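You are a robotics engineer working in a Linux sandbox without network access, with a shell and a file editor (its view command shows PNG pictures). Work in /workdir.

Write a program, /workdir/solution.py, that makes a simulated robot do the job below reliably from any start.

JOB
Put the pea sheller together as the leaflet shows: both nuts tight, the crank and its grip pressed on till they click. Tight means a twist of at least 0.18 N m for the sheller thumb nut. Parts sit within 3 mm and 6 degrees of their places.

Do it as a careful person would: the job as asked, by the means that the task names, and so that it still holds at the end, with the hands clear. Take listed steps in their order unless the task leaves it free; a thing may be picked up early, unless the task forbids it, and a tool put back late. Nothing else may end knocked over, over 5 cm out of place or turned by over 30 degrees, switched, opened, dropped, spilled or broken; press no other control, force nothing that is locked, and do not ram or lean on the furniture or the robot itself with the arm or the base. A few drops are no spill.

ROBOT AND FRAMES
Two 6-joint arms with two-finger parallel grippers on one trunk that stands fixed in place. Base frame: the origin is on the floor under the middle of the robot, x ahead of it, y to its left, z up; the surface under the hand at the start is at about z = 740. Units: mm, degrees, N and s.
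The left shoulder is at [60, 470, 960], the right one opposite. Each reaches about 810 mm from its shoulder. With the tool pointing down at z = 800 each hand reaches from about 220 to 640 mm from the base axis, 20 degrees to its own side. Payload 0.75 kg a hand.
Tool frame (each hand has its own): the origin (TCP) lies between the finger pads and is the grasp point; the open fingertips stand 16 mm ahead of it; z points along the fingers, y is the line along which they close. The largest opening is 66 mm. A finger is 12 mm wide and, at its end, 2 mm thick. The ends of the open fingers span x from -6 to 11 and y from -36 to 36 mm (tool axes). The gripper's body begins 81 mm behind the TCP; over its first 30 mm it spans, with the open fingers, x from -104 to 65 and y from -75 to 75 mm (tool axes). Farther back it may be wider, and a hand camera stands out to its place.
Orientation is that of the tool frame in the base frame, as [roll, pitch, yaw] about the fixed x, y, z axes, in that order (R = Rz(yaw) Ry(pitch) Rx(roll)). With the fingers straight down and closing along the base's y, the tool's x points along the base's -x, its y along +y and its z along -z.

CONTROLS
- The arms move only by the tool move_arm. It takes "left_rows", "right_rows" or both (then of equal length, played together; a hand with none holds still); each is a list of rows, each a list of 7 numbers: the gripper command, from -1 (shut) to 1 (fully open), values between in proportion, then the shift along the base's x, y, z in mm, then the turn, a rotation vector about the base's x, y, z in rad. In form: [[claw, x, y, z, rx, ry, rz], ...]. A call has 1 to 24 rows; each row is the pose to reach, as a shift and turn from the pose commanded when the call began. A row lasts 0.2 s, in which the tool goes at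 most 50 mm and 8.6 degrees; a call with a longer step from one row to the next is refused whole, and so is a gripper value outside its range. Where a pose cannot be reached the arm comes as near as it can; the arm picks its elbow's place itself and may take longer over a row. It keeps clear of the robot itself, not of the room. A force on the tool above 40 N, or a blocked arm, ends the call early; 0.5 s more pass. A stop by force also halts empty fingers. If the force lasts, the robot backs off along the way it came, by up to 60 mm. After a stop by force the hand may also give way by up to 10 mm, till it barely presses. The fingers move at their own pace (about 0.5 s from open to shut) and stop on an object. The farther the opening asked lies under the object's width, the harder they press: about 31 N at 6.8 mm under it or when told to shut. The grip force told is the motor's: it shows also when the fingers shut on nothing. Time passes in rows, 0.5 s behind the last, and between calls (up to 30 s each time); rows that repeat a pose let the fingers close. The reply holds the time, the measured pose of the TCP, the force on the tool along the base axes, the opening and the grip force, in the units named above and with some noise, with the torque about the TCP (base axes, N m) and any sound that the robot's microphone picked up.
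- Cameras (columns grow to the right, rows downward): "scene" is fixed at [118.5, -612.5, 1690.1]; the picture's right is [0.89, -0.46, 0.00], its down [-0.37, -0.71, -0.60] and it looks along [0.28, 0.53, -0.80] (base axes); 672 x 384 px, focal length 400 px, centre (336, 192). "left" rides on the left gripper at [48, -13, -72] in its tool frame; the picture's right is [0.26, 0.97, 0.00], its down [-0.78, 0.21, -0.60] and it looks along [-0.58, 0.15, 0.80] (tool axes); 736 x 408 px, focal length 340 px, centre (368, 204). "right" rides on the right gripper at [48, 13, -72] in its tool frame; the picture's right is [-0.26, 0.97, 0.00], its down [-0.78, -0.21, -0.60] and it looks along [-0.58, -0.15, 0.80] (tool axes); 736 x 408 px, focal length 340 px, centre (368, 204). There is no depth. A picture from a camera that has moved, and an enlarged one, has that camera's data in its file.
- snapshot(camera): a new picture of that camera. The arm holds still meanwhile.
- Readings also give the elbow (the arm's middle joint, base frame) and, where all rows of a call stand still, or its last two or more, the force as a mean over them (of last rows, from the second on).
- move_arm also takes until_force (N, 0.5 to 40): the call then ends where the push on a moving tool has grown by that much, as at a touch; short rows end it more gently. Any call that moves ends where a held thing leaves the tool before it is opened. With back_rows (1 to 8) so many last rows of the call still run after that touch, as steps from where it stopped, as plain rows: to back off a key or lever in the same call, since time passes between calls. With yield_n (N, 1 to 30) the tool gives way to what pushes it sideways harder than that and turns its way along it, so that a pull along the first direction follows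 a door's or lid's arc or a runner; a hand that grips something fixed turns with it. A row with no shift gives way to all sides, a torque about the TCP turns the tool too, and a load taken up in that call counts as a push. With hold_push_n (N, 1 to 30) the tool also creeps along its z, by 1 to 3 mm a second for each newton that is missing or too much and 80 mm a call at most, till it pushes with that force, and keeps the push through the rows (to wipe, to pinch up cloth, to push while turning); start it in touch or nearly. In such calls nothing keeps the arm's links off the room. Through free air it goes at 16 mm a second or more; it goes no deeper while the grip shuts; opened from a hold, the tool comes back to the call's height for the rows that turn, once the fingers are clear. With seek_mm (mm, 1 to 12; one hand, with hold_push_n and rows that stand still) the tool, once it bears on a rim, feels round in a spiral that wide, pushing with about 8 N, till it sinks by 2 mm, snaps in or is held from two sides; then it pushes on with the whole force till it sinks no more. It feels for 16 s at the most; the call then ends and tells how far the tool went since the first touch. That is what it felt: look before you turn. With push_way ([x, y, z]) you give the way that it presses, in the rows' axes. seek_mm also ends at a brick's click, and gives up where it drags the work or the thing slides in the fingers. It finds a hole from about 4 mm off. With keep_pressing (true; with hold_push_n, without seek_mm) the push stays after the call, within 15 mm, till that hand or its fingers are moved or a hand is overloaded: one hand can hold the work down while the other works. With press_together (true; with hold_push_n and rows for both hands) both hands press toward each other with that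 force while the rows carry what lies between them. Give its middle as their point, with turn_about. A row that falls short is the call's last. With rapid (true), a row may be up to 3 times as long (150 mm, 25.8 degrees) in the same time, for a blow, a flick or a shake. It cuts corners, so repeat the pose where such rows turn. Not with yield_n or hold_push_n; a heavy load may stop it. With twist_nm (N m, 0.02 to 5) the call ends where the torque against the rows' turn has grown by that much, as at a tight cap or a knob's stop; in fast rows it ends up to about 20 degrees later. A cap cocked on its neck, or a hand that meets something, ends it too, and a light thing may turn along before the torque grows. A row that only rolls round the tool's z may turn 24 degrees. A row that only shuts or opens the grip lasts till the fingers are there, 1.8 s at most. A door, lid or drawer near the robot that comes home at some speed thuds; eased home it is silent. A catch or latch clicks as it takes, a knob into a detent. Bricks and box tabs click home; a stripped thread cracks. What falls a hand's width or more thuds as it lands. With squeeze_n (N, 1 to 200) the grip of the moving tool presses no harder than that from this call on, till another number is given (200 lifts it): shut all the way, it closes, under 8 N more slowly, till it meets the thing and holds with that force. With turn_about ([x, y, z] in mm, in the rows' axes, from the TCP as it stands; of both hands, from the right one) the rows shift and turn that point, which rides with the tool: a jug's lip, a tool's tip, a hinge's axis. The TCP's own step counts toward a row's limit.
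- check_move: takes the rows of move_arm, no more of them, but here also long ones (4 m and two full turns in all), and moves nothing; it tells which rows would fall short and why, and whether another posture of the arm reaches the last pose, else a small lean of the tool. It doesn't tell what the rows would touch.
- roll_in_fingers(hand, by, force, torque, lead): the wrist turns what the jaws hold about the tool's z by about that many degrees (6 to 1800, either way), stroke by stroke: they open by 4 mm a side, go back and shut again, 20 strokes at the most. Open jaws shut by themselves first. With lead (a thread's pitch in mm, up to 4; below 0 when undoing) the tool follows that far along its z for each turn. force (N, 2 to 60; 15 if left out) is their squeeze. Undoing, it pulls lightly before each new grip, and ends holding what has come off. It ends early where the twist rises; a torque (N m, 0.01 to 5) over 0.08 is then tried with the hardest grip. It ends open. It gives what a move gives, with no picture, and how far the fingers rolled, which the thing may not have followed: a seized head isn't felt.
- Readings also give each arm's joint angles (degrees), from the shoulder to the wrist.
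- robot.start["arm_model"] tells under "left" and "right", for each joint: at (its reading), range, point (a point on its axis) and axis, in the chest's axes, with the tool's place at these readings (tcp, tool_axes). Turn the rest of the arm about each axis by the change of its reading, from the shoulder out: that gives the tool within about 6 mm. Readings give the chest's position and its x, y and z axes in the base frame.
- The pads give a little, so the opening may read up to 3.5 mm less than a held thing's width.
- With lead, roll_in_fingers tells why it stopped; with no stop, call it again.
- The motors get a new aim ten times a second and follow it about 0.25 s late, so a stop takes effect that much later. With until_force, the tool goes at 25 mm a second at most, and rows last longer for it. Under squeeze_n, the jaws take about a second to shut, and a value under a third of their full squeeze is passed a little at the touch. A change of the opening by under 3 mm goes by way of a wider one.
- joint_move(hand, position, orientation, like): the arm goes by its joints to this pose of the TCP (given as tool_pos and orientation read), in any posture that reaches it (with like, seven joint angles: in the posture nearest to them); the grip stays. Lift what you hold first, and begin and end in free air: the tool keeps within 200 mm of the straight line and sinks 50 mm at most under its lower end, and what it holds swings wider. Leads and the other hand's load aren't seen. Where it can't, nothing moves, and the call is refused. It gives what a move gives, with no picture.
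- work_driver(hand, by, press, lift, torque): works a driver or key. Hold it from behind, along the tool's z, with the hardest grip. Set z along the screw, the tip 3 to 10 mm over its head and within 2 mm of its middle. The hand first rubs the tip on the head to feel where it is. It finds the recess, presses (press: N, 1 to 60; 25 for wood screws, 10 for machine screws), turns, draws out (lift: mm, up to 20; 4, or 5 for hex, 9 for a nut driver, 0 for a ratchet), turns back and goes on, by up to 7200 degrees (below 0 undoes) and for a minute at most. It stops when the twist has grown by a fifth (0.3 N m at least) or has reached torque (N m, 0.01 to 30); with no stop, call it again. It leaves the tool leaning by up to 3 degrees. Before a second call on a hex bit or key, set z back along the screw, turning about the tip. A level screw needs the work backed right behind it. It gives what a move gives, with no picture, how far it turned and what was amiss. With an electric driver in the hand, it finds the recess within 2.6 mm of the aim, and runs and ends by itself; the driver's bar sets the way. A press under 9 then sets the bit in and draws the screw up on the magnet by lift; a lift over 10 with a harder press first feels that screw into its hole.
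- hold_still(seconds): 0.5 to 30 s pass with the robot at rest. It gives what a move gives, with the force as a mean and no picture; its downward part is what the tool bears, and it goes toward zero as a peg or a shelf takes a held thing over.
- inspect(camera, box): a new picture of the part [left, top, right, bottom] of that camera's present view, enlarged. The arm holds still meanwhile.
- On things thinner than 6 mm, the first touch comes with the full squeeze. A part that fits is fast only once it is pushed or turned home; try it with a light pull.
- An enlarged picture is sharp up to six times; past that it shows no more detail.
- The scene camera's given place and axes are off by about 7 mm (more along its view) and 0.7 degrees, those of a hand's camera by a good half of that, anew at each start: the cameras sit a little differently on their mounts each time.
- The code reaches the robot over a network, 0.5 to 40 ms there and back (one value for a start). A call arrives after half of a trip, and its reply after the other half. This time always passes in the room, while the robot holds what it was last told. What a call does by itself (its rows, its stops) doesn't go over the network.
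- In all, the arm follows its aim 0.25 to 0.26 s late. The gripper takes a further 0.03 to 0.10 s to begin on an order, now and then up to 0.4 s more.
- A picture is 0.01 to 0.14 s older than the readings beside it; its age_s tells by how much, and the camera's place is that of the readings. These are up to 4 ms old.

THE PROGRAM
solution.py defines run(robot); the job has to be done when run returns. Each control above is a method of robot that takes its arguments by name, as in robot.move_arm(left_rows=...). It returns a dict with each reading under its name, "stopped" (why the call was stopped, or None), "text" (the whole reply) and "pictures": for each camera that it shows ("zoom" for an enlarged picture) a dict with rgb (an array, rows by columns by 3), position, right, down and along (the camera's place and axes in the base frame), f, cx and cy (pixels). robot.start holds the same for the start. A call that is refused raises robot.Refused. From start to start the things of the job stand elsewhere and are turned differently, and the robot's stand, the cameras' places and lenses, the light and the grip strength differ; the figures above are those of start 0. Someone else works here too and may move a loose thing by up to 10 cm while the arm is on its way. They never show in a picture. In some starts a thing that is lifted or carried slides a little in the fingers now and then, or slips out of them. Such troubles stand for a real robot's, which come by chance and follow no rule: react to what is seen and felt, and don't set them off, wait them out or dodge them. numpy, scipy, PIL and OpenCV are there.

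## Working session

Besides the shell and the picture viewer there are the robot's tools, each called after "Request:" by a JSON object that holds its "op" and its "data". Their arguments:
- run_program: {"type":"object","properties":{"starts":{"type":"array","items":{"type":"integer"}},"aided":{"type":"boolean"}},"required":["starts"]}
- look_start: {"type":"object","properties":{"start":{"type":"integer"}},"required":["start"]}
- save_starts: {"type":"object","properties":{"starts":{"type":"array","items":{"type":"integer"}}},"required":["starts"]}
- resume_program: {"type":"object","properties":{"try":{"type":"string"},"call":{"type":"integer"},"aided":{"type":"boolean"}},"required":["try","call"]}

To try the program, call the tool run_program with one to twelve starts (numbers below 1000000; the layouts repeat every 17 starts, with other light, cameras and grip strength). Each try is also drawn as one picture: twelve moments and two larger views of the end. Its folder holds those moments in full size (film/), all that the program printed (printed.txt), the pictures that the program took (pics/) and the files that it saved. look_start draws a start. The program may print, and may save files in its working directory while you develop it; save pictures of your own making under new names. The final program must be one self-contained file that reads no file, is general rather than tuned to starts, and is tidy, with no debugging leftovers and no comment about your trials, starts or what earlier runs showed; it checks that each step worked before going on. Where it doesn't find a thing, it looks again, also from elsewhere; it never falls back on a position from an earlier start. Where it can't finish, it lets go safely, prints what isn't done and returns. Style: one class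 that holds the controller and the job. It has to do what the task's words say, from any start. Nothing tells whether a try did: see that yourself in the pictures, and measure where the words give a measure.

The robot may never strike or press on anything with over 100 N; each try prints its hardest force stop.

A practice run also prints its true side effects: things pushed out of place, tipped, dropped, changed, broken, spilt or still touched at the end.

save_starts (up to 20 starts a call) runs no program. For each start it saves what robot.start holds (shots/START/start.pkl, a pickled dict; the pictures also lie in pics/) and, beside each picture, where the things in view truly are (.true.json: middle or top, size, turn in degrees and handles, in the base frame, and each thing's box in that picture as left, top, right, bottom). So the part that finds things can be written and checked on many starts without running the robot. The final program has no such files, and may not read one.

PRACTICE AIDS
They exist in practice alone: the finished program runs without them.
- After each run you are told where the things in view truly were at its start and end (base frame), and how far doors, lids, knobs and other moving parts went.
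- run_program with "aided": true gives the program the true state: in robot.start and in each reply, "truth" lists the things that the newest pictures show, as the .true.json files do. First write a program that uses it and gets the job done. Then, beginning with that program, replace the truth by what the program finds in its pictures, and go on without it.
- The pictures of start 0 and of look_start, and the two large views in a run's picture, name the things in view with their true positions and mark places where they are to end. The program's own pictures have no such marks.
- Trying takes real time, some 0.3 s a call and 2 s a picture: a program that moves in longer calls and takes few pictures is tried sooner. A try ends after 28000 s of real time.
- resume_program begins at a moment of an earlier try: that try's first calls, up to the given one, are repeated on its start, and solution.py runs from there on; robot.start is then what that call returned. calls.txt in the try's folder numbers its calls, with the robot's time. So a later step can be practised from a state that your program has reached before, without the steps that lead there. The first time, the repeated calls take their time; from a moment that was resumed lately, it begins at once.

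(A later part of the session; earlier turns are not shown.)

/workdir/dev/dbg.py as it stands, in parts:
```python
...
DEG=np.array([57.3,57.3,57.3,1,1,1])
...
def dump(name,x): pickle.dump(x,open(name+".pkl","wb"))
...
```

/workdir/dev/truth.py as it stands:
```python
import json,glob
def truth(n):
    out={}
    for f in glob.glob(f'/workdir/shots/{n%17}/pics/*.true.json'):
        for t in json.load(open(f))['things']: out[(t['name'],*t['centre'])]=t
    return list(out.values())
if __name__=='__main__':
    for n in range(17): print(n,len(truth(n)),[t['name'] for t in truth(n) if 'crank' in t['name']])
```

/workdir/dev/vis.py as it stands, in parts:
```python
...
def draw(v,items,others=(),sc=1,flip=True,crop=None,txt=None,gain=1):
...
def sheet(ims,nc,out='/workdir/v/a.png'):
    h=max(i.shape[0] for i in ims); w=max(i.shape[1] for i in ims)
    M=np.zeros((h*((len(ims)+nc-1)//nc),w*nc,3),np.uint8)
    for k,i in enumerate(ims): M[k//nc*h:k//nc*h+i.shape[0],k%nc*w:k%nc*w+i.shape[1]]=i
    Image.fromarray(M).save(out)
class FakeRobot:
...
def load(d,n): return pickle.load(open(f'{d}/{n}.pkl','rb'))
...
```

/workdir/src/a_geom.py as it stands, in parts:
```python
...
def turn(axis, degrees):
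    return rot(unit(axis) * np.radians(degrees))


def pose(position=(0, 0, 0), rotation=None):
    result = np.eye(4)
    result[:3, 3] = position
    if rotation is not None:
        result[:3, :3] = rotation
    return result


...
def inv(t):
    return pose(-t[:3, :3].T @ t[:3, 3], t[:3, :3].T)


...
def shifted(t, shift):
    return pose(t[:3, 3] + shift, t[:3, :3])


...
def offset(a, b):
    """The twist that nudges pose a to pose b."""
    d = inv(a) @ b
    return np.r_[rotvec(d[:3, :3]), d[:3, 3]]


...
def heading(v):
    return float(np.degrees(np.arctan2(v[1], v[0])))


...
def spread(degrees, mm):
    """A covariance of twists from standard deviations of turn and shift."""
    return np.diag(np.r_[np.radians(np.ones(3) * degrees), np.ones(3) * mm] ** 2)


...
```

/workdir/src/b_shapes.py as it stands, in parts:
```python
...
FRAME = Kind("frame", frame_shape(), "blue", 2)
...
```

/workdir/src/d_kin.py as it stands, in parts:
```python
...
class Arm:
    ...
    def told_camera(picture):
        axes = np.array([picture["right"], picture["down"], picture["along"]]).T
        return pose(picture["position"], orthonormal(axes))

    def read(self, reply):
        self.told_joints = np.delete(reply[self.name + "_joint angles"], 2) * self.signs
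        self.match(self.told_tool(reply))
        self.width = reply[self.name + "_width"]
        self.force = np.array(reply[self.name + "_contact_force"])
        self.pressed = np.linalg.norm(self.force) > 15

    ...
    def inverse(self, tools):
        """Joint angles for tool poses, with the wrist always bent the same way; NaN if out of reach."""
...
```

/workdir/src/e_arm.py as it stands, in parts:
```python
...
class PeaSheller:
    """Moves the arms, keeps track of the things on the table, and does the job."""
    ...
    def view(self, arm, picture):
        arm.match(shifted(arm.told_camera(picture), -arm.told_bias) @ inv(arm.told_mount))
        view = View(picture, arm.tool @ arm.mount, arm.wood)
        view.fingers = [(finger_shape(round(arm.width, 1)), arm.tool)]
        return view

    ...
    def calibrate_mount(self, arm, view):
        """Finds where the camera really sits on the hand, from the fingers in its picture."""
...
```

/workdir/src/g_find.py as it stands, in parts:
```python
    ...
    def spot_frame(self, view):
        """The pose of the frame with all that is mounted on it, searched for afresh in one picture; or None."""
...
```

```bash
cd /workdir && time python3 dev/t_99b.py 2>&1 | tail -30; cat dev/off.py; cat runs/036_start99/printed.txt; cat src/c_view.py | sed -n 1,265p
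```

```text
left mount [ 0.16  0.07 -0.25 -1.02  1.03 -4.88]
right mount [-0.15 -0.12  0.01  0.04 -1.62 -0.9 ]
s/003_left.png True 0.59 spot-belief [ 0.05 -0.    0.    0.    0.   -1.7 ] fit-belief [ 0.05  0.04  0.01 -0.07 -0.02 -1.62] offs [ 0.   -0.09 -0.14 -0.02  0.16 -0.08]
s/006_left.png True 0.58 spot-belief [ 0.8   0.32  0.17  1.9   4.88 -1.39] fit-belief [ 0.5  -0.21  0.11  2.51  4.31 -1.53] offs [ 0.07 -0.62  0.3  -0.37  1.19  1.24]
s/009_left.png False 0.40 spot-belief [-0.22  0.99 -0.97  0.91 -5.36  1.91] fit-belief [-0.83 -0.01 -0.14  1.15 -5.13  2.39] offs [ 0.07 -0.62  0.3  -0.37  1.19  1.24]
s/011_left.png False 0.39 spot-belief [ 0.34 -1.95 -0.93  9.82 -6.51 10.04] fit-belief [ 0.29 -2.49 -1.25 11.41 -5.63  6.39] offs [ 0.07 -0.62  0.3  -0.37  1.19  1.24]
s/014_left.png False 0.40 spot-belief [-0.08 -0.08  0.06  4.62 -6.05  5.92] fit-belief [-0.39 -0.93 -0.07  5.43 -6.59  0.52] offs [ 0.07 -0.62  0.3  -0.37  1.19  1.24]
s/016_left.png True 0.42 spot-belief [ 0.22 -0.51  0.75  4.84 -3.03  4.66] fit-belief [ 0.1  -0.99 -0.35  5.74 -1.97  0.98] offs [ 0.26 -0.48  0.02 -0.55  1.84  2.27]
s/019_left.png False 0.38 spot-belief [ 0.45 -0.53  0.94  0.63  0.46  5.17] fit-belief [ 0.09 -0.1   0.18  0.7   0.66  0.54] offs [ 0.26 -0.48  0.02 -0.55  1.84  2.27]
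s/021_left.png True 0.43 spot-belief [ 0.12  1.24 -0.39 -1.84 -3.39  3.89] fit-belief [-0.54  0.34 -0.04 -0.79 -3.76  1.61] offs [ 0.18 -0.2  -0.25 -0.41  1.51  2.3 ]
s/025_left.png True 0.53 spot-belief [-0.3   0.04  0.2  -0.17 -2.89  0.51] fit-belief [-0.24 -0.01 -0.13  0.14 -2.51  0.07] offs [ 0.41 -0.14 -0.28 -0.53  1.48  2.49]
/030_right.png True 0.48 spot-belief [ 1.26  1.15 -2.02 -7.92  5.35  5.32] fit-belief [ 1.31  1.23 -1.79 -8.26  5.09  5.96] offs [-0.45  0.06  0.23  0.42  0.9  -2.56]
/033_right.png True 0.40 spot-belief [ 0.48 -0.49 -1.32  9.82 -4.2   0.62] fit-belief [ 0.08 -0.58 -1.21  9.61 -3.59 -1.19] offs [-0.13  0.17 -0.54 -0.54  2.17 -1.2 ]
/035_right.png False 0.14 spot-belief [-0.47 -1.26 -0.84  9.73 -3.24  5.17] fit-belief [-0.42 -0.33 -0.49  3.8  -3.64 -0.13] offs [-0.13  0.17 -0.54 -0.54  2.17 -1.2 ]
/038_right.png False 0.30 spot-belief [-0.08  0.22  0.01  3.07 -4.14  3.33] fit-belief [-0.08 -0.09 -0.04  0.67 -1.27 -1.2 ] offs [-0.13  0.17 -0.54 -0.54  2.17 -1.2 ]
/040_right.png False 0.37 spot-belief [-0.63 -0.63  0.23  3.44 -5.2  -2.76] fit-belief [-0.34 -0.37 -0.04  2.73 -4.21 -2.94] offs [-0.13  0.17 -0.54 -0.54  2.17 -1.2 ]
/042_right.png False 0.14 spot-belief [-0.48 -1.07 -0.11  7.42 -4.35  0.49] fit-belief [-0.38 -0.42 -0.33  3.96 -2.94 -0.15] offs [-0.13  0.17 -0.54 -0.54  2.17 -1.2 ]
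/044_right.png False 0.30 spot-belief [-0.37  0.06  0.16  2.2  -5.13 -0.32] fit-belief [-0.19 -0.19  0.06  1.1  -3.15 -2.03] offs [-0.13  0.17 -0.54 -0.54  2.17 -1.2 ]
/047_right.png False 0.39 spot-belief [-0.58 -0.83  0.35  4.7  -5.15 -1.22] fit-belief [-0.63 -0.43 -0.52  4.36 -3.7  -1.2 ] offs [-0.13  0.17 -0.54 -0.54  2.17 -1.2 ]
exec(open('/workdir/dev/vis.py').read())
_d=open('/workdir/dev/dbg.py').read()
class G: calls=0; first=False
SHAPES=dict(BOARD=BOARD,BOARD_RIM=BOARD_RIM,CRADLES=CRADLES,LEAFLET=LEAFLET)
exec(_d[_d.index('def unshot'):_d.index('G.first=True; STATES')])
class R0: start={'t':0}
def state(run,call=None):
    S=load('/workdir/runs/'+run,'states')
    if call is None: print({k:v['name'] for k,v in S.items() if k!='start'}); call=max(k for k in S if k!='start')
    return thaw(R0(),S[call],S['start'])
def tilt(T): return round(angle(T[:3,2],Z),1)
stopped: the right camera didn't see the frame well
not done: white pea catcher, yellow hull catcher, bearing fork, bearing fork, green roller, cream roller, pressure block, pressure block, spring, spring, pod guide, pod guide, bridge, thumb nut, thumb nut, crank, crank grip
# ---------------------------------------------------------------- pictures

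PAINTS = [("wood", 0.05, 0.02), ("wood", -0.05, 0.01), ("grey", -0.15, -0.22), ("gold", 0.13, 0.36), ("gold", 0.03, 0.62),
          ("red", 0.63, -0.12), ("blue", -0.46, -0.45), ("green", -0.6, 0.1), ("cloth", 0.45, 0.2), ("cloth", -0.5, -0.22)]


def chroma(rgb):
    """Log ratios of red to green and of green to blue, which shadows hardly change."""
    logs = np.log(cv2.GaussianBlur(np.asarray(rgb, np.float32), (0, 0), 0.7) + 5)
    return logs[..., :2] - logs[..., 1:]


def wood_colour(rgb):
    colours = chroma(rgb)
    return np.median(colours[(colours > (0.06, 0.15)).all(2) & (np.mean(rgb, 2) > 50)], axis=0)


class Fit:
    """A fitted pose, what the picture tells about it, and what share of how much edge agreed.

    Support is the length of edge that agreed beyond what chance would give."""

    def __init__(self, place, information=None, score=0.0, length=0.0):
        self.pose, self.score, self.length, self.support = place, score, length, (score - 0.3) * length
        self.information = np.zeros((6, 6)) if information is None else information


class View:
    """One picture with the pose of its camera; finds shapes in it by their edges."""

    def __init__(self, picture, camera, wood=(0.17, 0.31)):
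        self.rgb, self.wood = np.asarray(picture["rgb"]), np.float32(wood)
        self.f, self.middle = picture["f"], np.array([picture["cx"], picture["cy"]]) - 0.5
        self.camera = camera
        self.size = np.array(self.rgb.shape[1::-1])
        self.fingers = []
        self._levels = {}

    def tone(self):
        """Log brightness and two stretched colour differences, so that shadows count for little."""
        r, g, b = np.log(self.rgb.astype(np.float32) + 12).transpose(2, 0, 1)
        return cv2.GaussianBlur(np.dstack([(r + g + b) / 3, 1.5 * (r - g), 1.5 * (g - b)]), (0, 0), 0.8)

    def labels(self):
        """For each pixel, the nearest of the PAINTS; wood looks paler where it is brightly lit."""
        u, v = (chroma(self.rgb) - self.wood).transpose(2, 0, 1)
        glare = np.clip((self.rgb[..., 0] - np.float32(190)) / 40, 0, 1.2)
        return np.argmin([(u - a + (name == "wood") * 0.04 * glare) ** 2 + (v - b + (name == "wood") * 0.1 * glare) ** 2
                          for name, a, b in PAINTS], axis=0).astype(np.uint8)

    def painted(self, paints):
        return np.array([name in paints for name, _, _ in PAINTS])[self.labels]

    @property
    def eye(self):
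        return self.camera[:3, 3]

    def project(self, points):
        p = apply(inv(self.camera), points)
        return self.middle + self.f * p[..., :2] / np.maximum(p[..., 2:], 1)

    def ray(self, pixel):
        return unit(self.camera[:3, :3] @ np.r_[(np.asarray(pixel) - self.middle) / self.f, 1])

    def on_level(self, pixel, height):
        ray = self.ray(pixel)
        return self.eye + ray * (height - self.eye[2]) / min(ray[2], -0.05)

    def depth(self, points):
        return (points - self.eye) @ self.camera[:3, 2]

    def scale(self, point):
        """Pixels to the millimetre at a point."""
        return self.f / max(self.depth(point), 20)

    def unhidden(self, points, others, fingers=True):
        seen = np.ones(len(points), bool)
        for bodies, grow in ((others, -0.15), (self.fingers if fingers else (), 0.4)):
            for shape, place in bodies:
                back = inv(place)
                seen[seen] = ~shape.hides(apply(back, self.eye), apply(back, points[seen]), grow)
        return seen

    def visible(self, shape, place, others=(), most=700, fingers=True):
        """The edge samples of a shape that the picture should show, and the length they stand for."""
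        eye = apply(inv(place), self.eye)
        points, tangents, trust = shape.edges(eye)
        pixels = self.project(apply(place, points))
        keep = np.flatnonzero(((pixels > 3) & (pixels < self.size - 4)).all(1))
        stride = 1 + len(keep) // (3 * most)
        keep = keep[::stride]
        keep = keep[~shape.hides(eye, points[keep])]
        keep = keep[self.unhidden(apply(place, points[keep]), others, fingers)]
        keep = keep[np.abs((unit(points[keep] - eye) * tangents[keep]).sum(1)) < 0.98]
        length = trust[keep].sum() * stride * shape.step
        keep = keep[::1 + len(keep) // most]
        return points[keep], tangents[keep], trust[keep], length

    def normals(self, place, points, tangents):
        pixels = self.project(apply(place, points))
        along = unit(self.project(apply(place, points + 0.1 * tangents)) - pixels)
        return pixels, np.c_[-along[:, 1], along[:, 0]]

    def jacobian(self, place, points, normals):
        """How far each edge moves across itself, in pixels, for a twist of the shape."""
        local = inv(self.camera) @ place
        p = apply(local, points)
        pull = np.c_[normals, -(normals * p[:, :2]).sum(1) / p[:, 2]] * (self.f / p[:, 2:]) @ local[:3, :3]
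        return np.c_[np.cross(points, pull), pull]

    def across(self, pixels, normals, reach, expected):
        """Distance along each normal to the likeliest edge in the picture, and its strength."""
        steps = np.arange(-reach - 2, reach + 3, dtype=np.float32)
        line = pixels[:, None] + steps[None, :, None] * normals[:, None]
        along = np.c_[normals[:, 1], -normals[:, 0]][:, None]
        tones = sum(cv2.remap(self.tone, (line + k * along).astype(np.float32), None, cv2.INTER_LINEAR,
                              borderMode=cv2.BORDER_REPLICATE) for k in (-1.5, 0, 1.5)) / 3
        slope = np.linalg.norm(tones[:, 2:] - tones[:, :-2], axis=2)
        left, mid, right = slope[:, :-2], slope[:, 1:-1], slope[:, 2:]
        strength = np.where((mid >= left) & (mid > right), mid ** 2 / (mid ** 2 + 0.09 ** 2), 0)
        best = (strength * np.exp(-0.5 * (steps[2:-2] / expected) ** 2)).argmax(1)
        row = np.arange(len(best))
        a, b, c = left[row, best], mid[row, best], right[row, best]
        fine = np.clip(0.5 * (a - c) / np.minimum(a - 2 * b + c, -1e-6), -0.5, 0.5)
        return best - reach + fine, strength[row, best]

    def _oriented(self, level):
        """Edge strength in eight directions, in the picture shrunk level times."""
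        if level not in self._levels:
            tone = cv2.resize(self.tone, None, fx=1 / level, fy=1 / level, interpolation=cv2.INTER_AREA)
            gx, gy = (cv2.Sobel(tone, cv2.CV_32F, *d) / 4 for d in ((1, 0), (0, 1)))
            xx, yy, xy = (gx * gx).sum(2), (gy * gy).sum(2), (gx * gy).sum(2)
            energy = xx + yy + 0.1 ** 2
            maps = []
            for a in np.arange(8) * np.pi / 8:
                part = np.maximum((xx - yy) * np.cos(2 * a) + 2 * xy * np.sin(2 * a), 0) / energy
                maps.append(cv2.GaussianBlur(part * part, (0, 0), 0.7))
            self._levels[level] = np.array(maps)
        return self._levels[level]

    def slide(self, shape, place, reach, others=(), most=250, fingers=True):
        """Shifts a shape across the picture, by up to reach mm, to where its edges agree best."""
        centre = apply(place, shape.centre)
        scale = self.scale(centre)
        level = int(np.clip(round(min(reach * scale / 14, shape.radius * scale / 14)), 1, 6))
        points, tangents, trust, _ = self.visible(shape, place, others, most, fingers)
        if len(points) < 8:
            return place, 0.0
        pixels, normals = self.normals(place, points, tangents)
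        maps, n = self._oriented(level), int(np.ceil(reach * scale / level))
        spots = np.round((pixels + 0.5) / level - 0.5).astype(int)
        bins = np.round(np.arctan2(normals[:, 1], normals[:, 0]) * 8 / np.pi).astype(int) % 8
        span = np.arange(-n, n + 1)
        rows = np.clip(spots[:, 1, None] + span, 0, maps.shape[1] - 1)
        columns = np.clip(spots[:, 0, None] + span, 0, maps.shape[2] - 1)
        votes = np.tensordot(trust / trust.sum(), maps[bins[:, None, None], rows[:, :, None], columns[:, None]], 1)
        votes *= 1 - 0.1 * (span[:, None] ** 2 + span ** 2) / n ** 2
        row, column = np.unravel_index(votes.argmax(), votes.shape)
        return self.moved(place, centre, level * np.array([span[column], span[row]])), float(votes.max())

    def moved(self, place, centre, pixels):
        """A pose shifted across the picture by that many pixels."""
        seen = self.eye + self.ray(self.project(centre) + pixels) * np.linalg.norm(centre - self.eye)
        return shifted(place, seen - centre)

    def outline(self, bodies, corner=(0, 0), zoom=1.0, size=None, above=-np.inf):
        """The pixels that bodies cover with what they have above a height, in the picture or in a scaled part of it."""
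        mask = np.zeros(self.size[::-1] if size is None else size, np.uint8)
        for shape, place in bodies:
            points, cuts = apply(place, shape.corners), shape.cuts
            if self.depth(points).min() < 5 or points[:, 2].min() < above:
                pieces = [clipped(piece, self.depth(piece) - 5) for piece in np.split(points, cuts)]
                pieces = [clipped(piece, piece[:, 2] - max(above, 0)) for piece in pieces]
                points, cuts = np.vstack(pieces), np.cumsum([len(piece) for piece in pieces])
            pixels = np.clip((self.project(points) - corner) * zoom * 16, -1e7, 1e7).astype(np.int32)
            for piece in filter(len, np.split(pixels, cuts)):
                cv2.fillConvexPoly(mask, cv2.convexHull(piece), 1, shift=4)
        return mask

    def covered(self, bodies, margin=2, above=-np.inf):
        """The pixels taken by the fingers and by those bodies."""
        return cv2.dilate(self.outline([*self.fingers, *bodies], above=above), np.ones((2 * margin + 1,) * 2)) > 0

    def evidence(self, paints, bodies=(), level=-np.inf):
        """1 where the picture shows those paints and -1 where it doesn't.

        It is 0 where a body may hide a part that lies at that level, or may be taken for it."""
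        alike = [body for body in bodies if body[0].paint == paints[0]]
        unsure = self.covered(bodies, above=level) | self.covered(alike)
        return np.where(unsure, 0, 2 * self.painted(paints).astype(np.float32) - 1)

    def match(self, shape, places, evidence, reach=0.0, fineness=20):
        """Shifts poses that share a centre to where their outlines suit the evidence; gives them with scores."""
        centre = apply(places[0], shape.centre)
        middle = self.project(centre)
        some = places[::1 + len(places) // 40]
        extent = max(np.abs(self.project(apply(place, shape.corners)) - middle).max() for place in some)
        zoom = min(1.0, 1.2 * fineness / extent)
        half, slack = int(1.1 * extent * zoom) + 4, int(reach * self.scale(centre) * zoom)
        warp = np.c_[zoom * np.eye(2), half + slack - zoom * middle]
        patch = cv2.warpAffine(cv2.blur(evidence, (int(1 / zoom) | 1,) * 2), warp, (2 * (half + slack) + 1,) * 2)
        result = []
        for place in places:
            inside = self.outline([(shape, place)], middle - half / zoom, zoom, (2 * half + 1,) * 2).astype(np.float32)
            around = cv2.dilate(inside, np.ones((1 + 2 * (fineness // 10),) * 2)) - inside
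            scores = cv2.matchTemplate(patch, inside / max(inside.sum(), 1) - around / max(around.sum(), 1), cv2.TM_CCORR)
            _, best, _, spot = cv2.minMaxLoc(scores)
            result.append((best / 2, place, (np.array(spot) - slack) / zoom))
        result.sort(key=lambda entry: -entry[0])
        return [(score, self.moved(place, centre, pixels)) for score, place, pixels in result[:40]]

    def blobs(self, bodies, height, amid_wood=True):
        """Patches of paint apart from the bodies, the larger first: paint, place at that height, extent in mm."""
        hidden, wood = self.covered(bodies, 3), self.painted(["wood"])
        hidden[[0, 1, -2, -1]] = hidden[:, [0, 1, -2, -1]] = True
        result = []
        for paint in ("green", "red", "blue", "gold", "grey"):
            mask = cv2.morphologyEx((self.painted([paint]) & ~hidden).astype(np.uint8), cv2.MORPH_OPEN, np.ones((3, 3)))
            _, labels, stats, middles = cv2.connectedComponentsWithStats(mask)
            for k in sorted(np.flatnonzero(stats[1:, 4] > 30) + 1, key=lambda k: -stats[k, 4]):
                point = self.on_level(middles[k], height)
                scale = self.scale(point)
                around = (cv2.dilate((labels == k).astype(np.uint8), np.ones((9, 9))) > 0) & (labels != k)
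                if stats[k, 4] > 70 * scale ** 2 and (
                        not amid_wood or hidden[around].mean() < 0.4 and wood[around & ~hidden].mean() > 0.35):
                    result.append((paint, point, max(stats[k, 2:4]) / scale))
        return result

    def shows(self, points, others=(), margin=15):
        """Which of the points lie well inside the picture with nothing in front of them."""
        pixels = self.project(points)
        return ((pixels > margin) & (pixels < self.size - margin)).all(1) & self.unhidden(points, others)

    def fit(self, shape, place, covariance, others=(), prior=None, reach=2.5, rounds=9, fingers=True):
        """Refines a pose whose edges lie within reach mm; covariance tells how sure the prior is.

        The shape may grow a little, so that an error in its size isn't taken for depth."""
        prior = place if prior is None else prior
        stiffness = np.diag(np.r_[np.zeros(6), shape.size_doubt ** -2])
        stiffness[:6, :6] = np.linalg.inv(covariance)
        scale = self.scale(apply(place, shape.centre))
        noise, growth = np.hypot(0.5, 0.12 * scale), 0.0
        widths = np.geomspace(max(reach * scale / 2, 2 * noise), 1.5 * noise, rounds)
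        for k, width in enumerate(widths):
            if k % 3 == 0:
                nominal, tangents, trust, length = self.visible(shape, place, others, fingers=fingers)
                if len(nominal) < 10:
                    return Fit(place)
            points = nominal + growth * (nominal - shape.centre)
            pixels, normals = self.normals(place, points, tangents)
            gaps, strength = self.across(pixels, normals, int(2.5 * width) + 1, 1.3 * width)
            jacobian = self.jacobian(place, points, normals)
            jacobian = np.c_[jacobian, (jacobian[:, 3:] * (nominal - shape.centre)).sum(1)]
            pull, change = np.r_[offset(place, prior), -growth], np.zeros(7)
            share = min(1.0, 40 / len(points)) / noise ** 2
            for _ in range(3):
                weights = trust * strength / (1 + ((gaps - jacobian @ change) / width) ** 2) ** 2
                information = share * (jacobian.T * weights) @ jacobian
                change = np.linalg.solve(information + stiffness, share * jacobian.T @ (weights * gaps) + stiffness @ pull)
            place, growth = nudge(place, change[:6]), growth + change[6]
        agree = strength * np.exp(-0.5 * ((gaps - jacobian @ change) / (1.5 * noise)) ** 2)
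        information = information - np.outer(information[6], information[6]) / (information + stiffness)[6, 6]
        return Fit(place, information[:6, :6], float(trust @ agree / trust.sum()), length)
real	0m57.111s
user	0m56.217s
sys	0m0.742s
```

```bash
cd /workdir && cat src/d_kin.py; sed -n 230,321p src/j_job.py
```

```text
# ---------------------------------------------------------------- arms

LINKS = np.array([(0, 0, 0), (59.5, 0, 300), (0, 0, 200), (0, 0, 100), (0, 0, 105), (0, 0, 94.8)])
AXES = np.array([Z, Y, Y, Z, Y, Z])
LOWEST = np.array([-170, -95, 27, -168, 8, -169.])
HIGHEST = np.array([170, 69, 165, 168, 119, 169.])
END_STOPS = np.array([174, 69.7, 177, 174, 125, 174])
JERKINESS = np.array([0.07, 0.15, 0.14, 0.2, 0.14, 0.2])
OPENING = 66.0


def wrapped(degrees):
    return (degrees + 180) % 360 - 180


class Arm:
    """The geometry of one arm and what is known about its state; angles are in degrees."""

    def __init__(self, name, start):
        self.name = name
        self.side = 1 if name == "left" else -1
        self.signs = np.where(AXES[:, 2] > 0, -self.side, 1)
        self.shoulder = self.told_shoulder = np.array(start["chest position"]) + (60, 470 * self.side, 0)
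        self.offsets = np.zeros(6)
        self.errors = slice(0, 15) if name == "left" else slice(15, 30)
        tool, camera = self.told_tool(start), self.told_camera(start["pictures"][name])
        self.told_mount = pose((48.3, -12.8 * self.side, -72.4), tool[:3, :3].T @ camera[:3, :3])
        self.told_bias = camera[:3, 3] - (tool @ self.told_mount)[:3, 3]
        self.mount = self.told_mount
        self.wood = wood_colour(start["pictures"][name]["rgb"])
        self.read(start)
        self.aim = self.told_joints + (0, -0.6, -0.1, 0, 0, 0)
        self.sag = np.array([0, 0.1, 0, 0, 0, 0])
        self.aim_doubt = block_diag(spread(0.6, 3), 0.2 ** 2 * np.eye(6))
        self.claw = 1.0
        self.load = None
        self.hold = None
        self.pinched = None

    def told_tool(self, reply):
        rotation = Rotation.from_euler("xyz", reply[self.name + "_orientation"], degrees=True)
        return pose(reply[self.name + "_tool_pos"], rotation.as_matrix())

    @staticmethod
    def told_camera(picture):
        axes = np.array([picture["right"], picture["down"], picture["along"]]).T
        return pose(picture["position"], orthonormal(axes))

    def read(self, reply):
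        self.told_joints = np.delete(reply[self.name + "_joint angles"], 2) * self.signs
        self.match(self.told_tool(reply))
        self.width = reply[self.name + "_width"]
        self.force = np.array(reply[self.name + "_contact_force"])
        self.pressed = np.linalg.norm(self.force) > 15

    def match(self, told_tool):
        """Refines the rounded joint readings by the finer reading of the tool's pose."""
        weights = np.r_[1500, 1500, 1500, 15, 15, 15]
        told_tool = shifted(told_tool, self.shoulder - self.told_shoulder)
        for _ in range(2):
            jacobian = self.jacobian(self.told_joints) * weights[:, None]
            gap = offset(self.forward(self.told_joints), told_tool) * weights
            self.told_joints = self.told_joints + np.linalg.solve(jacobian.T @ jacobian + np.eye(6), jacobian.T @ gap)

    @property
    def joints(self):
        return self.told_joints + self.offsets

    @property
    def tool(self):
        return self.forward(self.joints)

    def chain(self, joints):
        """The pose of the far end of each link."""
        joints = np.radians(joints)
        result, current = [], pose(self.shoulder)
        for j, (axis, link) in enumerate(zip(AXES, LINKS)):
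            k = skew(axis)
            a = joints[..., j, None, None]
            step = np.zeros(joints.shape[:-1] + (4, 4))
            step[..., :3, :3] = np.eye(3) + np.sin(a) * k + (1 - np.cos(a)) * (k @ k)
            step[..., :3, 3], step[..., 3, 3] = step[..., :3, :3] @ link, 1
            current = current @ step
            result.append(current)
        return result

    def forward(self, joints):
        return self.chain(joints)[-1]

    def jacobian(self, joints):
        """The twist of the tool, in its own axes, for a degree of each joint."""
        chain = self.chain(joints)
        back = inv(chain[-1])
        columns = [adjoint(back @ end @ pose(-link))[:, :3] @ axis for end, axis, link in zip(chain, AXES, LINKS)]
        return np.radians(np.array(columns).T)

    def inverse(self, tools):
        """Joint angles for tool poses, with the wrist always bent the same way; NaN if out of reach."""
        upper, bend = np.hypot(*LINKS[1, ::2]), np.arctan2(*LINKS[1, ::2])
        fore, hand = LINKS[2:4, 2].sum(), LINKS[4:, 2].sum()
        wrist = tools[..., :3, 3] - hand * tools[..., :3, 2] - self.shoulder
        span, out = np.linalg.norm(wrist, axis=-1), np.hypot(wrist[..., 0], wrist[..., 1])
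        with np.errstate(invalid="ignore"):
            elbow = np.arccos((span ** 2 - upper ** 2 - fore ** 2) / (2 * upper * fore)) + bend
            lean = np.arccos((span ** 2 + upper ** 2 - fore ** 2) / (2 * upper * span))
        waist, lift = np.arctan2(wrist[..., 1], wrist[..., 0]), np.arctan2(out, wrist[..., 2]) - lean - bend
        joints = np.zeros(span.shape + (6,))
        joints[..., :3] = np.degrees(np.stack([waist, lift, elbow], -1))
        m = np.swapaxes(self.chain(joints)[2][..., :3, :3], -1, -2) @ tools[..., :3, :3]
        joints[..., 3] = np.degrees(np.arctan2(m[..., 1, 2], m[..., 0, 2]))
        joints[..., 4] = np.degrees(np.arccos(np.clip(m[..., 2, 2], -1, 1)))
        joints[..., 5] = np.degrees(np.arctan2(m[..., 2, 1], -m[..., 2, 0]))
        return joints

    def lead(self, joints, way):
        """How far the aims must lie from the joints to move them forward (1), back (-1) or not at all (0)."""
        reach = np.linalg.norm((self.forward(joints)[..., :3, 3] - self.shoulder)[..., :2], axis=-1)
        friction = np.multiply.outer(np.ones_like(reach), [0.08, 0, 0.36, 0.1, 0.27, 0.1])
        friction[..., 1] = 0.45 + 0.0017 * reach
        return self.sag + friction * (way - np.eye(6)[1])

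    def aims(self, path):
        """The aims that lead the joints along a path, and the way in which each joint moves last."""
        stuck, ways = self.joints, [np.zeros(6)]
        for joints in path:
            moving = np.abs(joints - stuck) > JERKINESS / 3
            ways.append(np.where(moving, np.sign(joints - stuck), ways[-1]))
            stuck = np.where(moving, joints, stuck)
        return np.minimum(path - self.offsets + self.lead(path, np.array(ways[1:])), END_STOPS), ways[-1]

    def learn_sag(self, ways):
        """After a move in free air, the aim of a joint that moved lies at the edge of its friction, any other within it.

        A Kalman filter shares out what is left over between the pose believed to be commanded and the joints' sag."""
        excess = self.aim - self.told_joints - self.lead(self.joints, 0)
        friction = self.lead(self.joints, 1) - self.lead(self.joints, 0)
        surprise = np.where(ways, excess - ways * friction, excess - np.clip(excess, -friction, friction))
        jacobian = self.jacobian(self.joints)
        per_pose = np.linalg.inv(np.r_[jacobian[:3], self.tool[:3, :3] @ jacobian[3:]])
        sensitivity = np.c_[per_pose, np.eye(6)]
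        self.aim_doubt += block_diag(spread(0.01, 0.05), 0.02 ** 2 * np.eye(6))
        expected = (sensitivity @ self.aim_doubt @ sensitivity.T + per_pose @ spread(0.1, 0.8) @ per_pose.T
                    + np.diag(JERKINESS ** 2 + 1e4 * (surprise == 0)))
        expected *= max(1, surprise @ np.linalg.solve(expected, surprise) / 25)
        gain = self.aim_doubt @ sensitivity.T @ np.linalg.inv(expected)
        drift, sag = np.split(gain @ surprise, 2)
        self.aim, self.sag = self.aim - per_pose @ drift, self.sag + sag
        self.aim_doubt -= gain @ expected @ gain.T

    def halted(self, mm):
        """After a stop the commanded pose is the measured one, to within about that many mm."""
        self.aim = self.told_joints.copy()
        self.aim_doubt[:6, :6] += spread((1, 1, 2), mm)

    @staticmethod
    def slack(joints):
        """Degrees to the nearest limit, a stretched elbow or wrist included; below zero if out of reach."""
        return np.nan_to_num(np.minimum(joints - LOWEST, HIGHEST - joints).min(-1), nan=-99)

    def trace(self, tools, first):
        """The joint angles along tool poses, going on from first, for as long as they can be followed."""
        path, previous = [], first
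        for tool in tools:
            joints = self.inverse(tool)
            if self.slack(joints) < -4 or np.abs(joints - previous).max() > 25:
                break
            path.append(joints)
            previous = joints

        except Setback:
            if arm.load is not None:
                self.withdraw(arm, seat)
            raise
        self.release(arm, 2.5)
        thing.seat, seat.thing, seat.height = seat, thing, seat.proud * (seat.kind is NUT)

    def loose(self, kind):
        return [thing for thing in self.things if thing.kind is kind and thing.seat is None]

    def fit_part(self, seat, moves):
        """Makes one move with a part for that seat: into the seat, or to a spot from which it can get there."""
        thing = min(self.loose(seat.kind), key=lambda thing: np.linalg.norm(thing.centre - (self.frame @ seat.place)[:3, 3]))
        if seat.kind is GRIP and moves:
            arm = self.nearest(self.frame)
            for _ in self.views_of(arm, self.steps[-2][0].thing, arm.tool, ()):
                self.sight_crank(arm, self.check_frame(arm))
        plan = self.prepare(thing, goal=self.seat_costs(thing, seat), patience=4 + 3 * moves)
        self.mishaps.append((plan.arm, plan.tool))
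        self.pick(thing, plan)
        self.mishaps.pop()
        if plan.spot is None:
            self.mount(plan.arm, seat)
        else:
            self.put_down(plan.arm, plan.spot)

    def recover(self, setback):
        """Frees the hands, makes sure of the frame, and looks for what got lost."""
        print("setback:", setback)
        for _ in range(3):
            try:
                for arm in self.arms:
                    if arm.load is not None:
                        self.set_aside(arm)
                arm = self.nearest(self.frame)
                self.park(self.other(arm))
                self.fingers(arm, OPENING)
                self.find_frame(arm)
                return self.search(rounds=1)
            except Setback as another:
                print("setback:", another)
                if all(arm.load is None for arm in self.arms):
                    return
        raise Setback("the hands can't be freed")

    def install(self, seat):
        """Gets a part into a seat, and makes sure that it sits there."""
        searches = 0
        for moves in range(14):
            try:
                if seat.thing is None and self.loose(seat.kind):
                    self.fit_part(seat, moves)
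                elif seat.thing is None:
                    if (searches := searches + 1) > 2:
                        break
                    self.search()
                if seat.thing is not None:
                    if seat.kind is NUT:
                        self.verify(seat)
                        self.tighten(seat)
                    self.verify(seat)
                    seat.done = True
                    return
            except Setback as setback:
                self.recover(setback)
        raise Setback("the %s couldn't be fitted" % seat.kind.name)

    def leave(self):
        """Puts down what the hands hold and takes them clear."""
        for action, arm in itertools.product((self.set_aside, self.park), self.arms):
            try:
                if action == self.park or arm.load is not None:
                    action(arm)
            except Setback as setback:
                print("setback:", setback)

    def work(self):
        try:
            self.survey()
            self.site_frame()
            for seat in itertools.chain(*self.steps):
                self.install(seat)
        except Setback as setback:
            print("stopped:", setback)
        finally:
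            self.leave()
        undone = [seat.kind.name for seat in itertools.chain(*self.steps) if not seat.done]
        print("not done: " + ", ".join(undone) if undone else "The pea sheller is put together.")


def run(robot):
    PeaSheller(robot).work()
```

```bash
cd /workdir && cat dev/vis.py | head -60; ls runs/036_start99 runs/036_start99/pics | head -60; cat runs/036_start99/calls.txt | head -60; ls shots | tr '\n' ' '
```

```text
import os; os.environ['OMP_NUM_THREADS']='1'
import pickle,sys,json,glob,time
for _f in sorted(glob.glob('/workdir/src/*.py'))[:1]: pass
exec(compile(''.join(open(f).read() for f in sorted(glob.glob('/workdir/src/*.py'))),'/workdir/solution.py','exec'))
np.set_printoptions(precision=2,suppress=True,linewidth=170)
from PIL import Image
def campose(p): return pose(p['position'],orthonormal(np.array([p['right'],p['down'],p['along']]).T))
def mkview(p): return View(p,campose(p))
def draw(v,items,others=(),sc=1,flip=True,crop=None,txt=None,gain=1):
    im=cv2.resize(np.clip(v.rgb*float(gain),0,255).astype(np.uint8),None,fx=sc,fy=sc,interpolation=cv2.INTER_CUBIC if sc>=1 else cv2.INTER_AREA).copy()
    cols=[(255,0,0),(0,255,0),(255,255,0),(255,0,255),(0,255,255)]
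    for k,(s,T) in enumerate(items):
        P,t,w,_=v.visible(s,T,[o for o in list(others)+list(items) if o[1] is not T],most=5000,fingers=False)
        for u in v.project(apply(T,P)): cv2.circle(im,tuple((((u+.5)*sc-.5)*16).astype(int)),12,cols[k%5],-1,cv2.LINE_AA,4)
    if crop is not None:
        s,T=items[0]; c=(v.project(apply(T,s.centre))*sc).astype(int); im=cv2.getRectSubPix(im,crop,(float(np.clip(c[0],crop[0]/2,max(crop[0]/2,im.shape[1]-crop[0]/2))),float(np.clip(c[1],crop[1]/2,max(crop[1]/2,im.shape[0]-crop[1]/2)))))
    if flip: im=im[::-1,::-1].copy()
    if txt: cv2.putText(im,txt,(3,14),0,0.5,(255,255,255),1,cv2.LINE_AA)
    return im
def sheet(ims,nc,out='/workdir/v/a.png'):
    h=max(i.shape[0] for i in ims); w=max(i.shape[1] for i in ims)
    M=np.zeros((h*((len(ims)+nc-1)//nc),w*nc,3),np.uint8)
    for k,i in enumerate(ims): M[k//nc*h:k//nc*h+i.shape[0],k%nc*w:k%nc*w+i.shape[1]]=i
    Image.fromarray(M).save(out)
class FakeRobot:
    def __init__(s,n): s.start=pickle.load(open(f'/workdir/shots/{n}/start.pkl','rb'))
KINDS={k.name:k for k in KIT}
def shot(s):
    p=dict(s['pic'])
    if p['rgb'].ndim<3: p['rgb']=cv2.imdecode(p['rgb'],1)
    v=View(p,s['camera'],s.get('wood',(.17,.31))); v.fingers=[(finger_shape(round(s.get('width',66),1)),s['tool'])]; return v
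def load(d,n): return pickle.load(open(f'{d}/{n}.pkl','rb'))
exec(open('/workdir/dev/truth.py').read().split('if __name__')[0])
runs/036_start99:
calls.txt
film
film.png
pics
printed.txt
solution.py

runs/036_start99/pics:
000_left.json
000_left.png
000_right.json
000_right.png
000_scene.json
000_scene.png
003_left.json
003_left.png
006_left.json
006_left.png
009_left.json
009_left.png
011_left.json
011_left.png
014_left.json
014_left.png
016_left.json
016_left.png
019_left.json
019_left.png
021_left.json
021_left.png
022_zoom.json
022_zoom.png
025_left.json
025_left.png
026_zoom.json
026_zoom.png
030_right.json
030_right.png
033_right.json
033_right.png
035_right.json
035_right.png
038_right.json
038_right.png
040_right.json
040_right.png
042_right.json
042_right.png
044_right.json
044_right.png
047_right.json
047_right.png
1 2.6 s move_arm
2 3.9 s move_arm
3 3.9 s snapshot
4 6.7 s move_arm
5 6.7 s snapshot
6 12.3 s move_arm
7 12.3 s snapshot
8 15.4 s move_arm
9 15.4 s snapshot
10 17.8 s move_arm
11 17.8 s snapshot
12 20.5 s move_arm
13 20.5 s snapshot
14 23.1 s move_arm
15 23.1 s snapshot
16 26.6 s move_arm
17 26.6 s snapshot
18 26.7 s inspect
19 30.6 s move_arm
20 30.6 s snapshot
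21 30.8 s inspect
22 32.5 s move_arm
23 36.3 s move_arm
24 36.3 s snapshot
25 42.4 s move_arm
26 42.4 s snapshot
27 45.8 s move_arm
28 45.8 s snapshot
29 48.2 s move_arm
30 48.2 s snapshot
31 49.2 s move_arm
32 49.2 s snapshot
33 51.0 s move_arm
34 51.0 s snapshot
35 52.8 s move_arm
36 52.8 s snapshot
37 55.8 s move_arm
38 55.8 s snapshot
39 59.3 s move_arm
0 1 10 11 12 13 14 15 16 2 3 4 5 6 7 8 9 99 
```

```bash
cd /workdir && grep -n "FRAME\b" src/b_shapes.py src/a_geom.py | head; grep -n "size_doubt" src/*.py; grep -n "def table" -A8 src/*.py; grep -n "self.table *=" src/*.py; grep -n "def lookout" -A32 src/f_plan.py; ls runs | tail -40
```

```text
src/b_shapes.py:181:FRAME = Kind("frame", frame_shape(), "blue", 2)
src/a_geom.py:174:        self.size_doubt, self.paint = 1e-4, None
src/b_shapes.py:145:            shape.size_doubt = 0.05 if vague else 0.006
src/c_view.py:241:        stiffness = np.diag(np.r_[np.zeros(6), shape.size_doubt ** -2])
src/g_find.py:33:        tolerance = 2 + (0.01 + kind.shape.size_doubt) * (view.eye[2] - self.table)
src/f_plan.py:5:    def table(self):
src/f_plan.py-6-        return 740.0 if self.frame is None else self.frame[2, 3]
src/f_plan.py-7-
src/f_plan.py-8-    def bodies(self, without=()):
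src/f_plan.py-9-        """Shape and pose of everything that stands in the way."""
src/f_plan.py-10-        carried = [arm.load for arm in self.arms]
src/f_plan.py-11-        known = [(thing.shape, thing.pose if thing.seat is None else self.frame @ thing.seat.place)
src/f_plan.py-12-                 for thing in self.things if thing not in without and thing not in carried]
src/f_plan.py-13-        return known + ([] if self.frame is None or FRAME in without else [(FRAME.shape, self.frame)])
137:    def lookout(self, arm, point, distance, slant=25.0, azimuth=None, thing=None):
138-        """Takes the camera to where it sees a point, and a part that lies there, from about that distance; tells if it could."""
139-        rays = [turn(Z, a) @ turn(Y, -s) @ -Z for s in (10, 25, 40, 55) for a in range(0, 360, 30)]
140-        wishes = [abs(angle(ray, -Z) - slant) if azimuth is None else angle(ray, turn(Z, azimuth) @ turn(Y, -slant) @ -Z)
141-                  for ray in rays]
142-        hidden = [0 if thing is None else self.obscured(thing, point - distance * ray) for ray in rays]
143-        tools = [self.viewpoint(arm, point, ray, distance, roll) for ray in rays for roll in range(0, 360, 30)]
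144-        joints = arm.inverse(np.array(tools))
145-        costs = (np.abs(joints - arm.joints) @ (0.3, 0.3, 0.2, 0.2, 0.2, 0.15) + 20 * (joints[:, 4] < 20)
146-                 + np.repeat(3 * np.array(wishes) + 300 * np.array(hidden), 12))
147-        for k in [k for k in np.argsort(costs) if arm.slack(joints[k]) > 3][:200]:
148-            if self.clearance(arm, joints[k])[0] > 25:
149-                self.travel(arm, joints[k])
150-                return True
151-        return False
030_start63
031_start54
031_start55
031_start56
031_start57
031_start58
031_start59
031_start60
031_start61
031_start64
031_start65
031_start66
031_start68
032_start55
033_start55
034_start62
034_start67
034_start69
034_start70
034_start72
034_start76
034_start77
034_start78
034_start80
034_start81
034_start82
034_start83
035_start83
036_start100
036_start71
036_start73
036_start74
036_start75
036_start79
036_start84
036_start85
036_start86
036_start87
036_start93
036_start99
```

```bash
cd /workdir && cat > dev/t_99c.py <<'EOF'
exec(open('/workdir/dev/off.py').read())
from scipy.optimize import least_squares
def pic(f):
    p=json.load(open(f[:-4]+'.json')); p['rgb']=np.array(Image.open(f).convert('RGB')); return p
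d='/workdir/runs/036_start99/pics/'
R=FakeRobot(99); j=PeaSheller(R); DEG=np.array([57.3]*3+[1]*3)
for arm in j.arms:
    m=arm.mount; R.start['pictures'][arm.name]['rgb']=pic(d+'000_%s.png'%arm.name)['rgb']
    v=j.view(arm,R.start['pictures'][arm.name]); j.calibrate_mount(arm,v); print(arm.name,'mount',offset(m,arm.mount)*DEG)
obs=[]; ims=[]
for k,f in enumerate(sorted(glob.glob(d+'0*t.png'))[2:]):
    h=f.split('_')[-1][:-4]; p=pic(f); arm=j.arms[h=='right']
    arm.told_joints=arm.inverse(shifted(shifted(arm.told_camera(p),-arm.told_bias)@inv(arm.told_mount),arm.shoulder-arm.told_shoulder))
    v=j.view(arm,p); seen=j.spot_frame(v)
    fit=v.fit(FRAME.shape,seen,spread(5,30),reach=2.5,rounds=15)
    if j.frame is None: j.frame=pose((*seen[:2,3],j.table),turn(Z,heading(seen[:3,0])))
    obs.append((h,arm.told_joints.copy(),inv(v.camera)@fit.pose,fit.information,fit.score))
    print(f[-14:],'%.2f'%fit.score,arm.told_joints,offset(j.frame,fit.pose)*DEG,np.sqrt(np.diag(np.linalg.inv(fit.information)))*DEG)
    ims.append(draw(v,[(FRAME.shape,fit.pose)],sc=1,txt=f[-14:]+' %.2f'%fit.score))
pickle.dump((obs,j.frame),open('/workdir/v/o99.pkl','wb'))
sheet([ims[i] for i in (0,3,9,11,14,15)],2)
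EOF
python3 dev/t_99c.py; cat shots/99/pics/000_scene.true.json | python3 -c "
import json,sys
d=json.load(sys.stdin)
for t in (d if isinstance(d,list) else d.get('things',d)): print(str(t)[:260])
" | head -30
```

```text
left mount [ 0.16  0.07 -0.25 -1.02  1.03 -4.88]
right mount [-0.15 -0.12  0.01  0.04 -1.62 -0.9 ]
s/003_left.png 0.59 [-40.26  15.48  79.3  -14.43  77.1  -31.05] [ 0.05 -0.01  0.01  0.02  0.01 -1.74] [0.27 0.33 0.17 0.55 0.38 0.89]
s/006_left.png 0.63 [-25.71  18.91  80.92 -17.01  75.77 -14.88] [ 0.84  0.37  0.18  1.59  4.85 -3.1 ] [0.17 0.2  0.12 0.39 0.28 0.58]
s/009_left.png 0.62 [-14.98  29.09  69.72 -16.91  82.76  80.14] [ 0.6   0.63 -0.79  5.71 -0.35 -3.42] [0.23 0.15 0.17 0.3  0.42 0.5 ]
s/011_left.png 0.55 [-60.48  34.9   68.77  47.84  86.81  78.73] [ -0.05  -3.53  -2.54  16.6  -12.77   7.58] [0.2  0.19 0.16 0.33 0.33 0.55]
s/014_left.png 0.56 [-37.76  38.16  47.05  14.12  86.69 142.49] [-0.09 -1.5  -0.42 12.04 -8.17  2.38] [0.17 0.21 0.15 0.32 0.28 0.7 ]
s/016_left.png 0.57 [-40.31  34.57  53.51  18.74  92.88  76.82] [ 0.6  -1.95  0.22 12.47 -2.98  1.88] [0.2  0.2  0.18 0.3  0.29 0.74]
s/019_left.png 0.58 [-45.71  31.86  60.05  15.99  94.05   5.67] [ 0.99 -2.44  0.2   9.46 -0.32  4.28] [0.18 0.18 0.13 0.33 0.33 0.59]
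s/021_left.png 0.59 [-26.09  34.05  54.82  -0.58  84.05 119.06] [ 0.62 -0.47 -0.49 10.2  -4.15  0.39] [0.22 0.17 0.18 0.26 0.38 0.59]
s/025_left.png 0.61 [-32.03   4.68 104.67  -5.14  52.85   2.13] [-0.25 -0.72  0.05  5.03 -1.65  1.1 ] [0.15 0.2  0.12 0.48 0.26 0.56]
/030_right.png 0.48 [ 57.43  44.22  49.54  -1.65  43.08 139.83] [ 1.28  1.18 -4.12 -8.35  3.15  6.02] [0.25 0.19 0.19 0.32 0.39 0.7 ]
/033_right.png 0.48 [ 43.32  35.94  75.03  58.35  23.14 133.66] [ 0.72  0.79 -5.44  4.74 -4.47  5.2 ] [0.3  0.2  0.2  0.36 0.49 0.63]
/035_right.png 0.49 [ 70.46  52.49  39.57 -33.48  51.16 156.97] [ 0.99  0.29 -3.59 -4.64 -0.65  6.51] [0.22 0.2  0.15 0.51 0.36 0.63]
/038_right.png 0.45 [ 43.3   51.05  36.08  33.34  54.54 128.48] [ 0.93  1.18 -4.81  0.4  -1.65  9.78] [0.25 0.22 0.2  0.33 0.36 0.75]
/040_right.png 0.48 [ 43.23  52.27  35.76  34.16  54.66 127.44] [ 0.3   0.31 -4.64  0.99 -2.99  3.52] [0.22 0.21 0.19 0.35 0.34 0.71]
/042_right.png 0.48 [ 57.72  42.49  50.36  -0.73  40.78 141.75] [ 1.12  0.2  -3.95 -1.8  -1.59  6.7 ] [0.24 0.2  0.19 0.35 0.37 0.69]
/044_right.png 0.46 [ 43.42  52.49  35.97  33.36  54.24 128.32] [ 0.62  1.   -4.69 -0.2  -2.84  6.01] [0.23 0.21 0.19 0.32 0.34 0.58]
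/047_right.png 0.48 [55.93 42.21 51.15 10.8  49.9  67.6 ] [ 1.    0.08 -4.11 -0.26 -3.15  5.17] [0.33 0.17 0.2  0.32 0.5  0.66]
{'name': 'sheller frame', 'centre': [512.0, 165.0, 822.0], 'size': [156.0, 204.0, 165.0], 'yaw': 149.0, 'tilt': 0, 'foot_top_z': [740.0, 905.0], 'box': [313, 151, 357, 206]}
{'name': 'bronze bearing fork', 'centre': [408.0, 629.0, 764.0], 'size': [20.0, 30.0, 49.0], 'yaw': 135.0, 'tilt': 0, 'foot_top_z': [740.0, 789.0], 'box': [248, 106, 255, 120]}
{'name': 'black pressure block', 'centre': [315.0, 348.0, 752.0], 'size': [20.0, 30.0, 24.0], 'yaw': 103.0, 'tilt': 0, 'foot_top_z': [740.0, 764.0], 'box': [258, 167, 268, 176]}
{'name': 'roller spring', 'centre': [465.0, 317.0, 747.0], 'size': [13.0, 13.0, 18.0], 'yaw': -171.0, 'tilt': 90, 'foot_top_z': [737.0, 756.0]}
{'name': 'tin pod guide', 'centre': [545.0, -80.0, 763.0], 'size': [139.0, 40.0, 29.0], 'yaw': -90.0, 'tilt': 0, 'foot_top_z': [749.0, 778.0], 'box': [368, 210, 394, 243]}
{'name': 'bronze bearing fork', 'centre': [340.0, 213.0, 764.0], 'size': [20.0, 30.0, 49.0], 'yaw': 121.0, 'tilt': 0, 'foot_top_z': [740.0, 789.0]}
{'name': 'black pressure block', 'centre': [470.0, 443.0, 761.0], 'size': [20.0, 30.0, 24.0], 'yaw': -82.0, 'tilt': 0, 'foot_top_z': [749.0, 773.0], 'box': [284, 134, 293, 142]}
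{'name': 'roller spring', 'centre': [333.0, 302.0, 749.0], 'size': [13.0, 13.0, 18.0], 'yaw': 75.0, 'tilt': 0, 'foot_top_z': [740.0, 757.0]}
{'name': 'tin pod guide', 'centre': [615.0, -80.0, 763.0], 'size': [139.0, 40.0, 29.0], 'yaw': -90.0, 'tilt': 0, 'foot_top_z': [749.0, 778.0], 'box': [385, 202, 411, 233]}
{'name': 'white pea catcher', 'centre': [362.0, -57.0, 764.0], 'size': [85.0, 58.0, 30.0], 'yaw': -42.0, 'tilt': 0, 'foot_top_z': [749.0, 779.0], 'box': [315, 232, 344, 255]}
{'name': 'yellow hull catcher', 'centre': [468.0, -55.0, 764.0], 'size': [85.0, 58.0, 30.0], 'yaw': -90.0, 'tilt': 0, 'foot_top_z': [749.0, 779.0], 'box': [343, 214, 372, 245]}
{'name': 'green drive roller', 'centre': [615.0, 478.0, 766.0], 'size': [30.0, 30.0, 176.0], 'yaw': 178.0, 'tilt': 90, 'foot_top_z': [751.0, 781.0], 'box': [305, 103, 329, 131]}
{'name': 'cream top roller', 'centre': [550.0, 490.0, 766.0], 'size': [30.0, 30.0, 152.0], 'yaw': -169.0, 'tilt': 90, 'foot_top_z': [751.0, 781.0], 'box': [291, 109, 311, 134]}
{'name': 'blue bridge plate', 'centre': [529.0, -286.0, 759.0], 'size': [148.0, 55.0, 24.0], 'yaw': -66.0, 'tilt': 5, 'foot_top_z': [740.0, 778.0], 'box': [388, 256, 438, 295]}
{'name': 'sheller thumb nut', 'centre': [330.0, 562.0, 752.0], 'size': [26.0, 26.0, 17.0], 'yaw': 64.0, 'tilt': 46, 'foot_top_z': [733.0, 770.0], 'box': [238, 129, 245, 137]}
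{'name': 'sheller thumb nut', 'centre': [343.0, 430.0, 757.0], 'size': [26.0, 26.0, 17.0], 'yaw': -2.0, 'tilt': 0, 'foot_top_z': [749.0, 766.0], 'box': [256, 148, 263, 156]}
```

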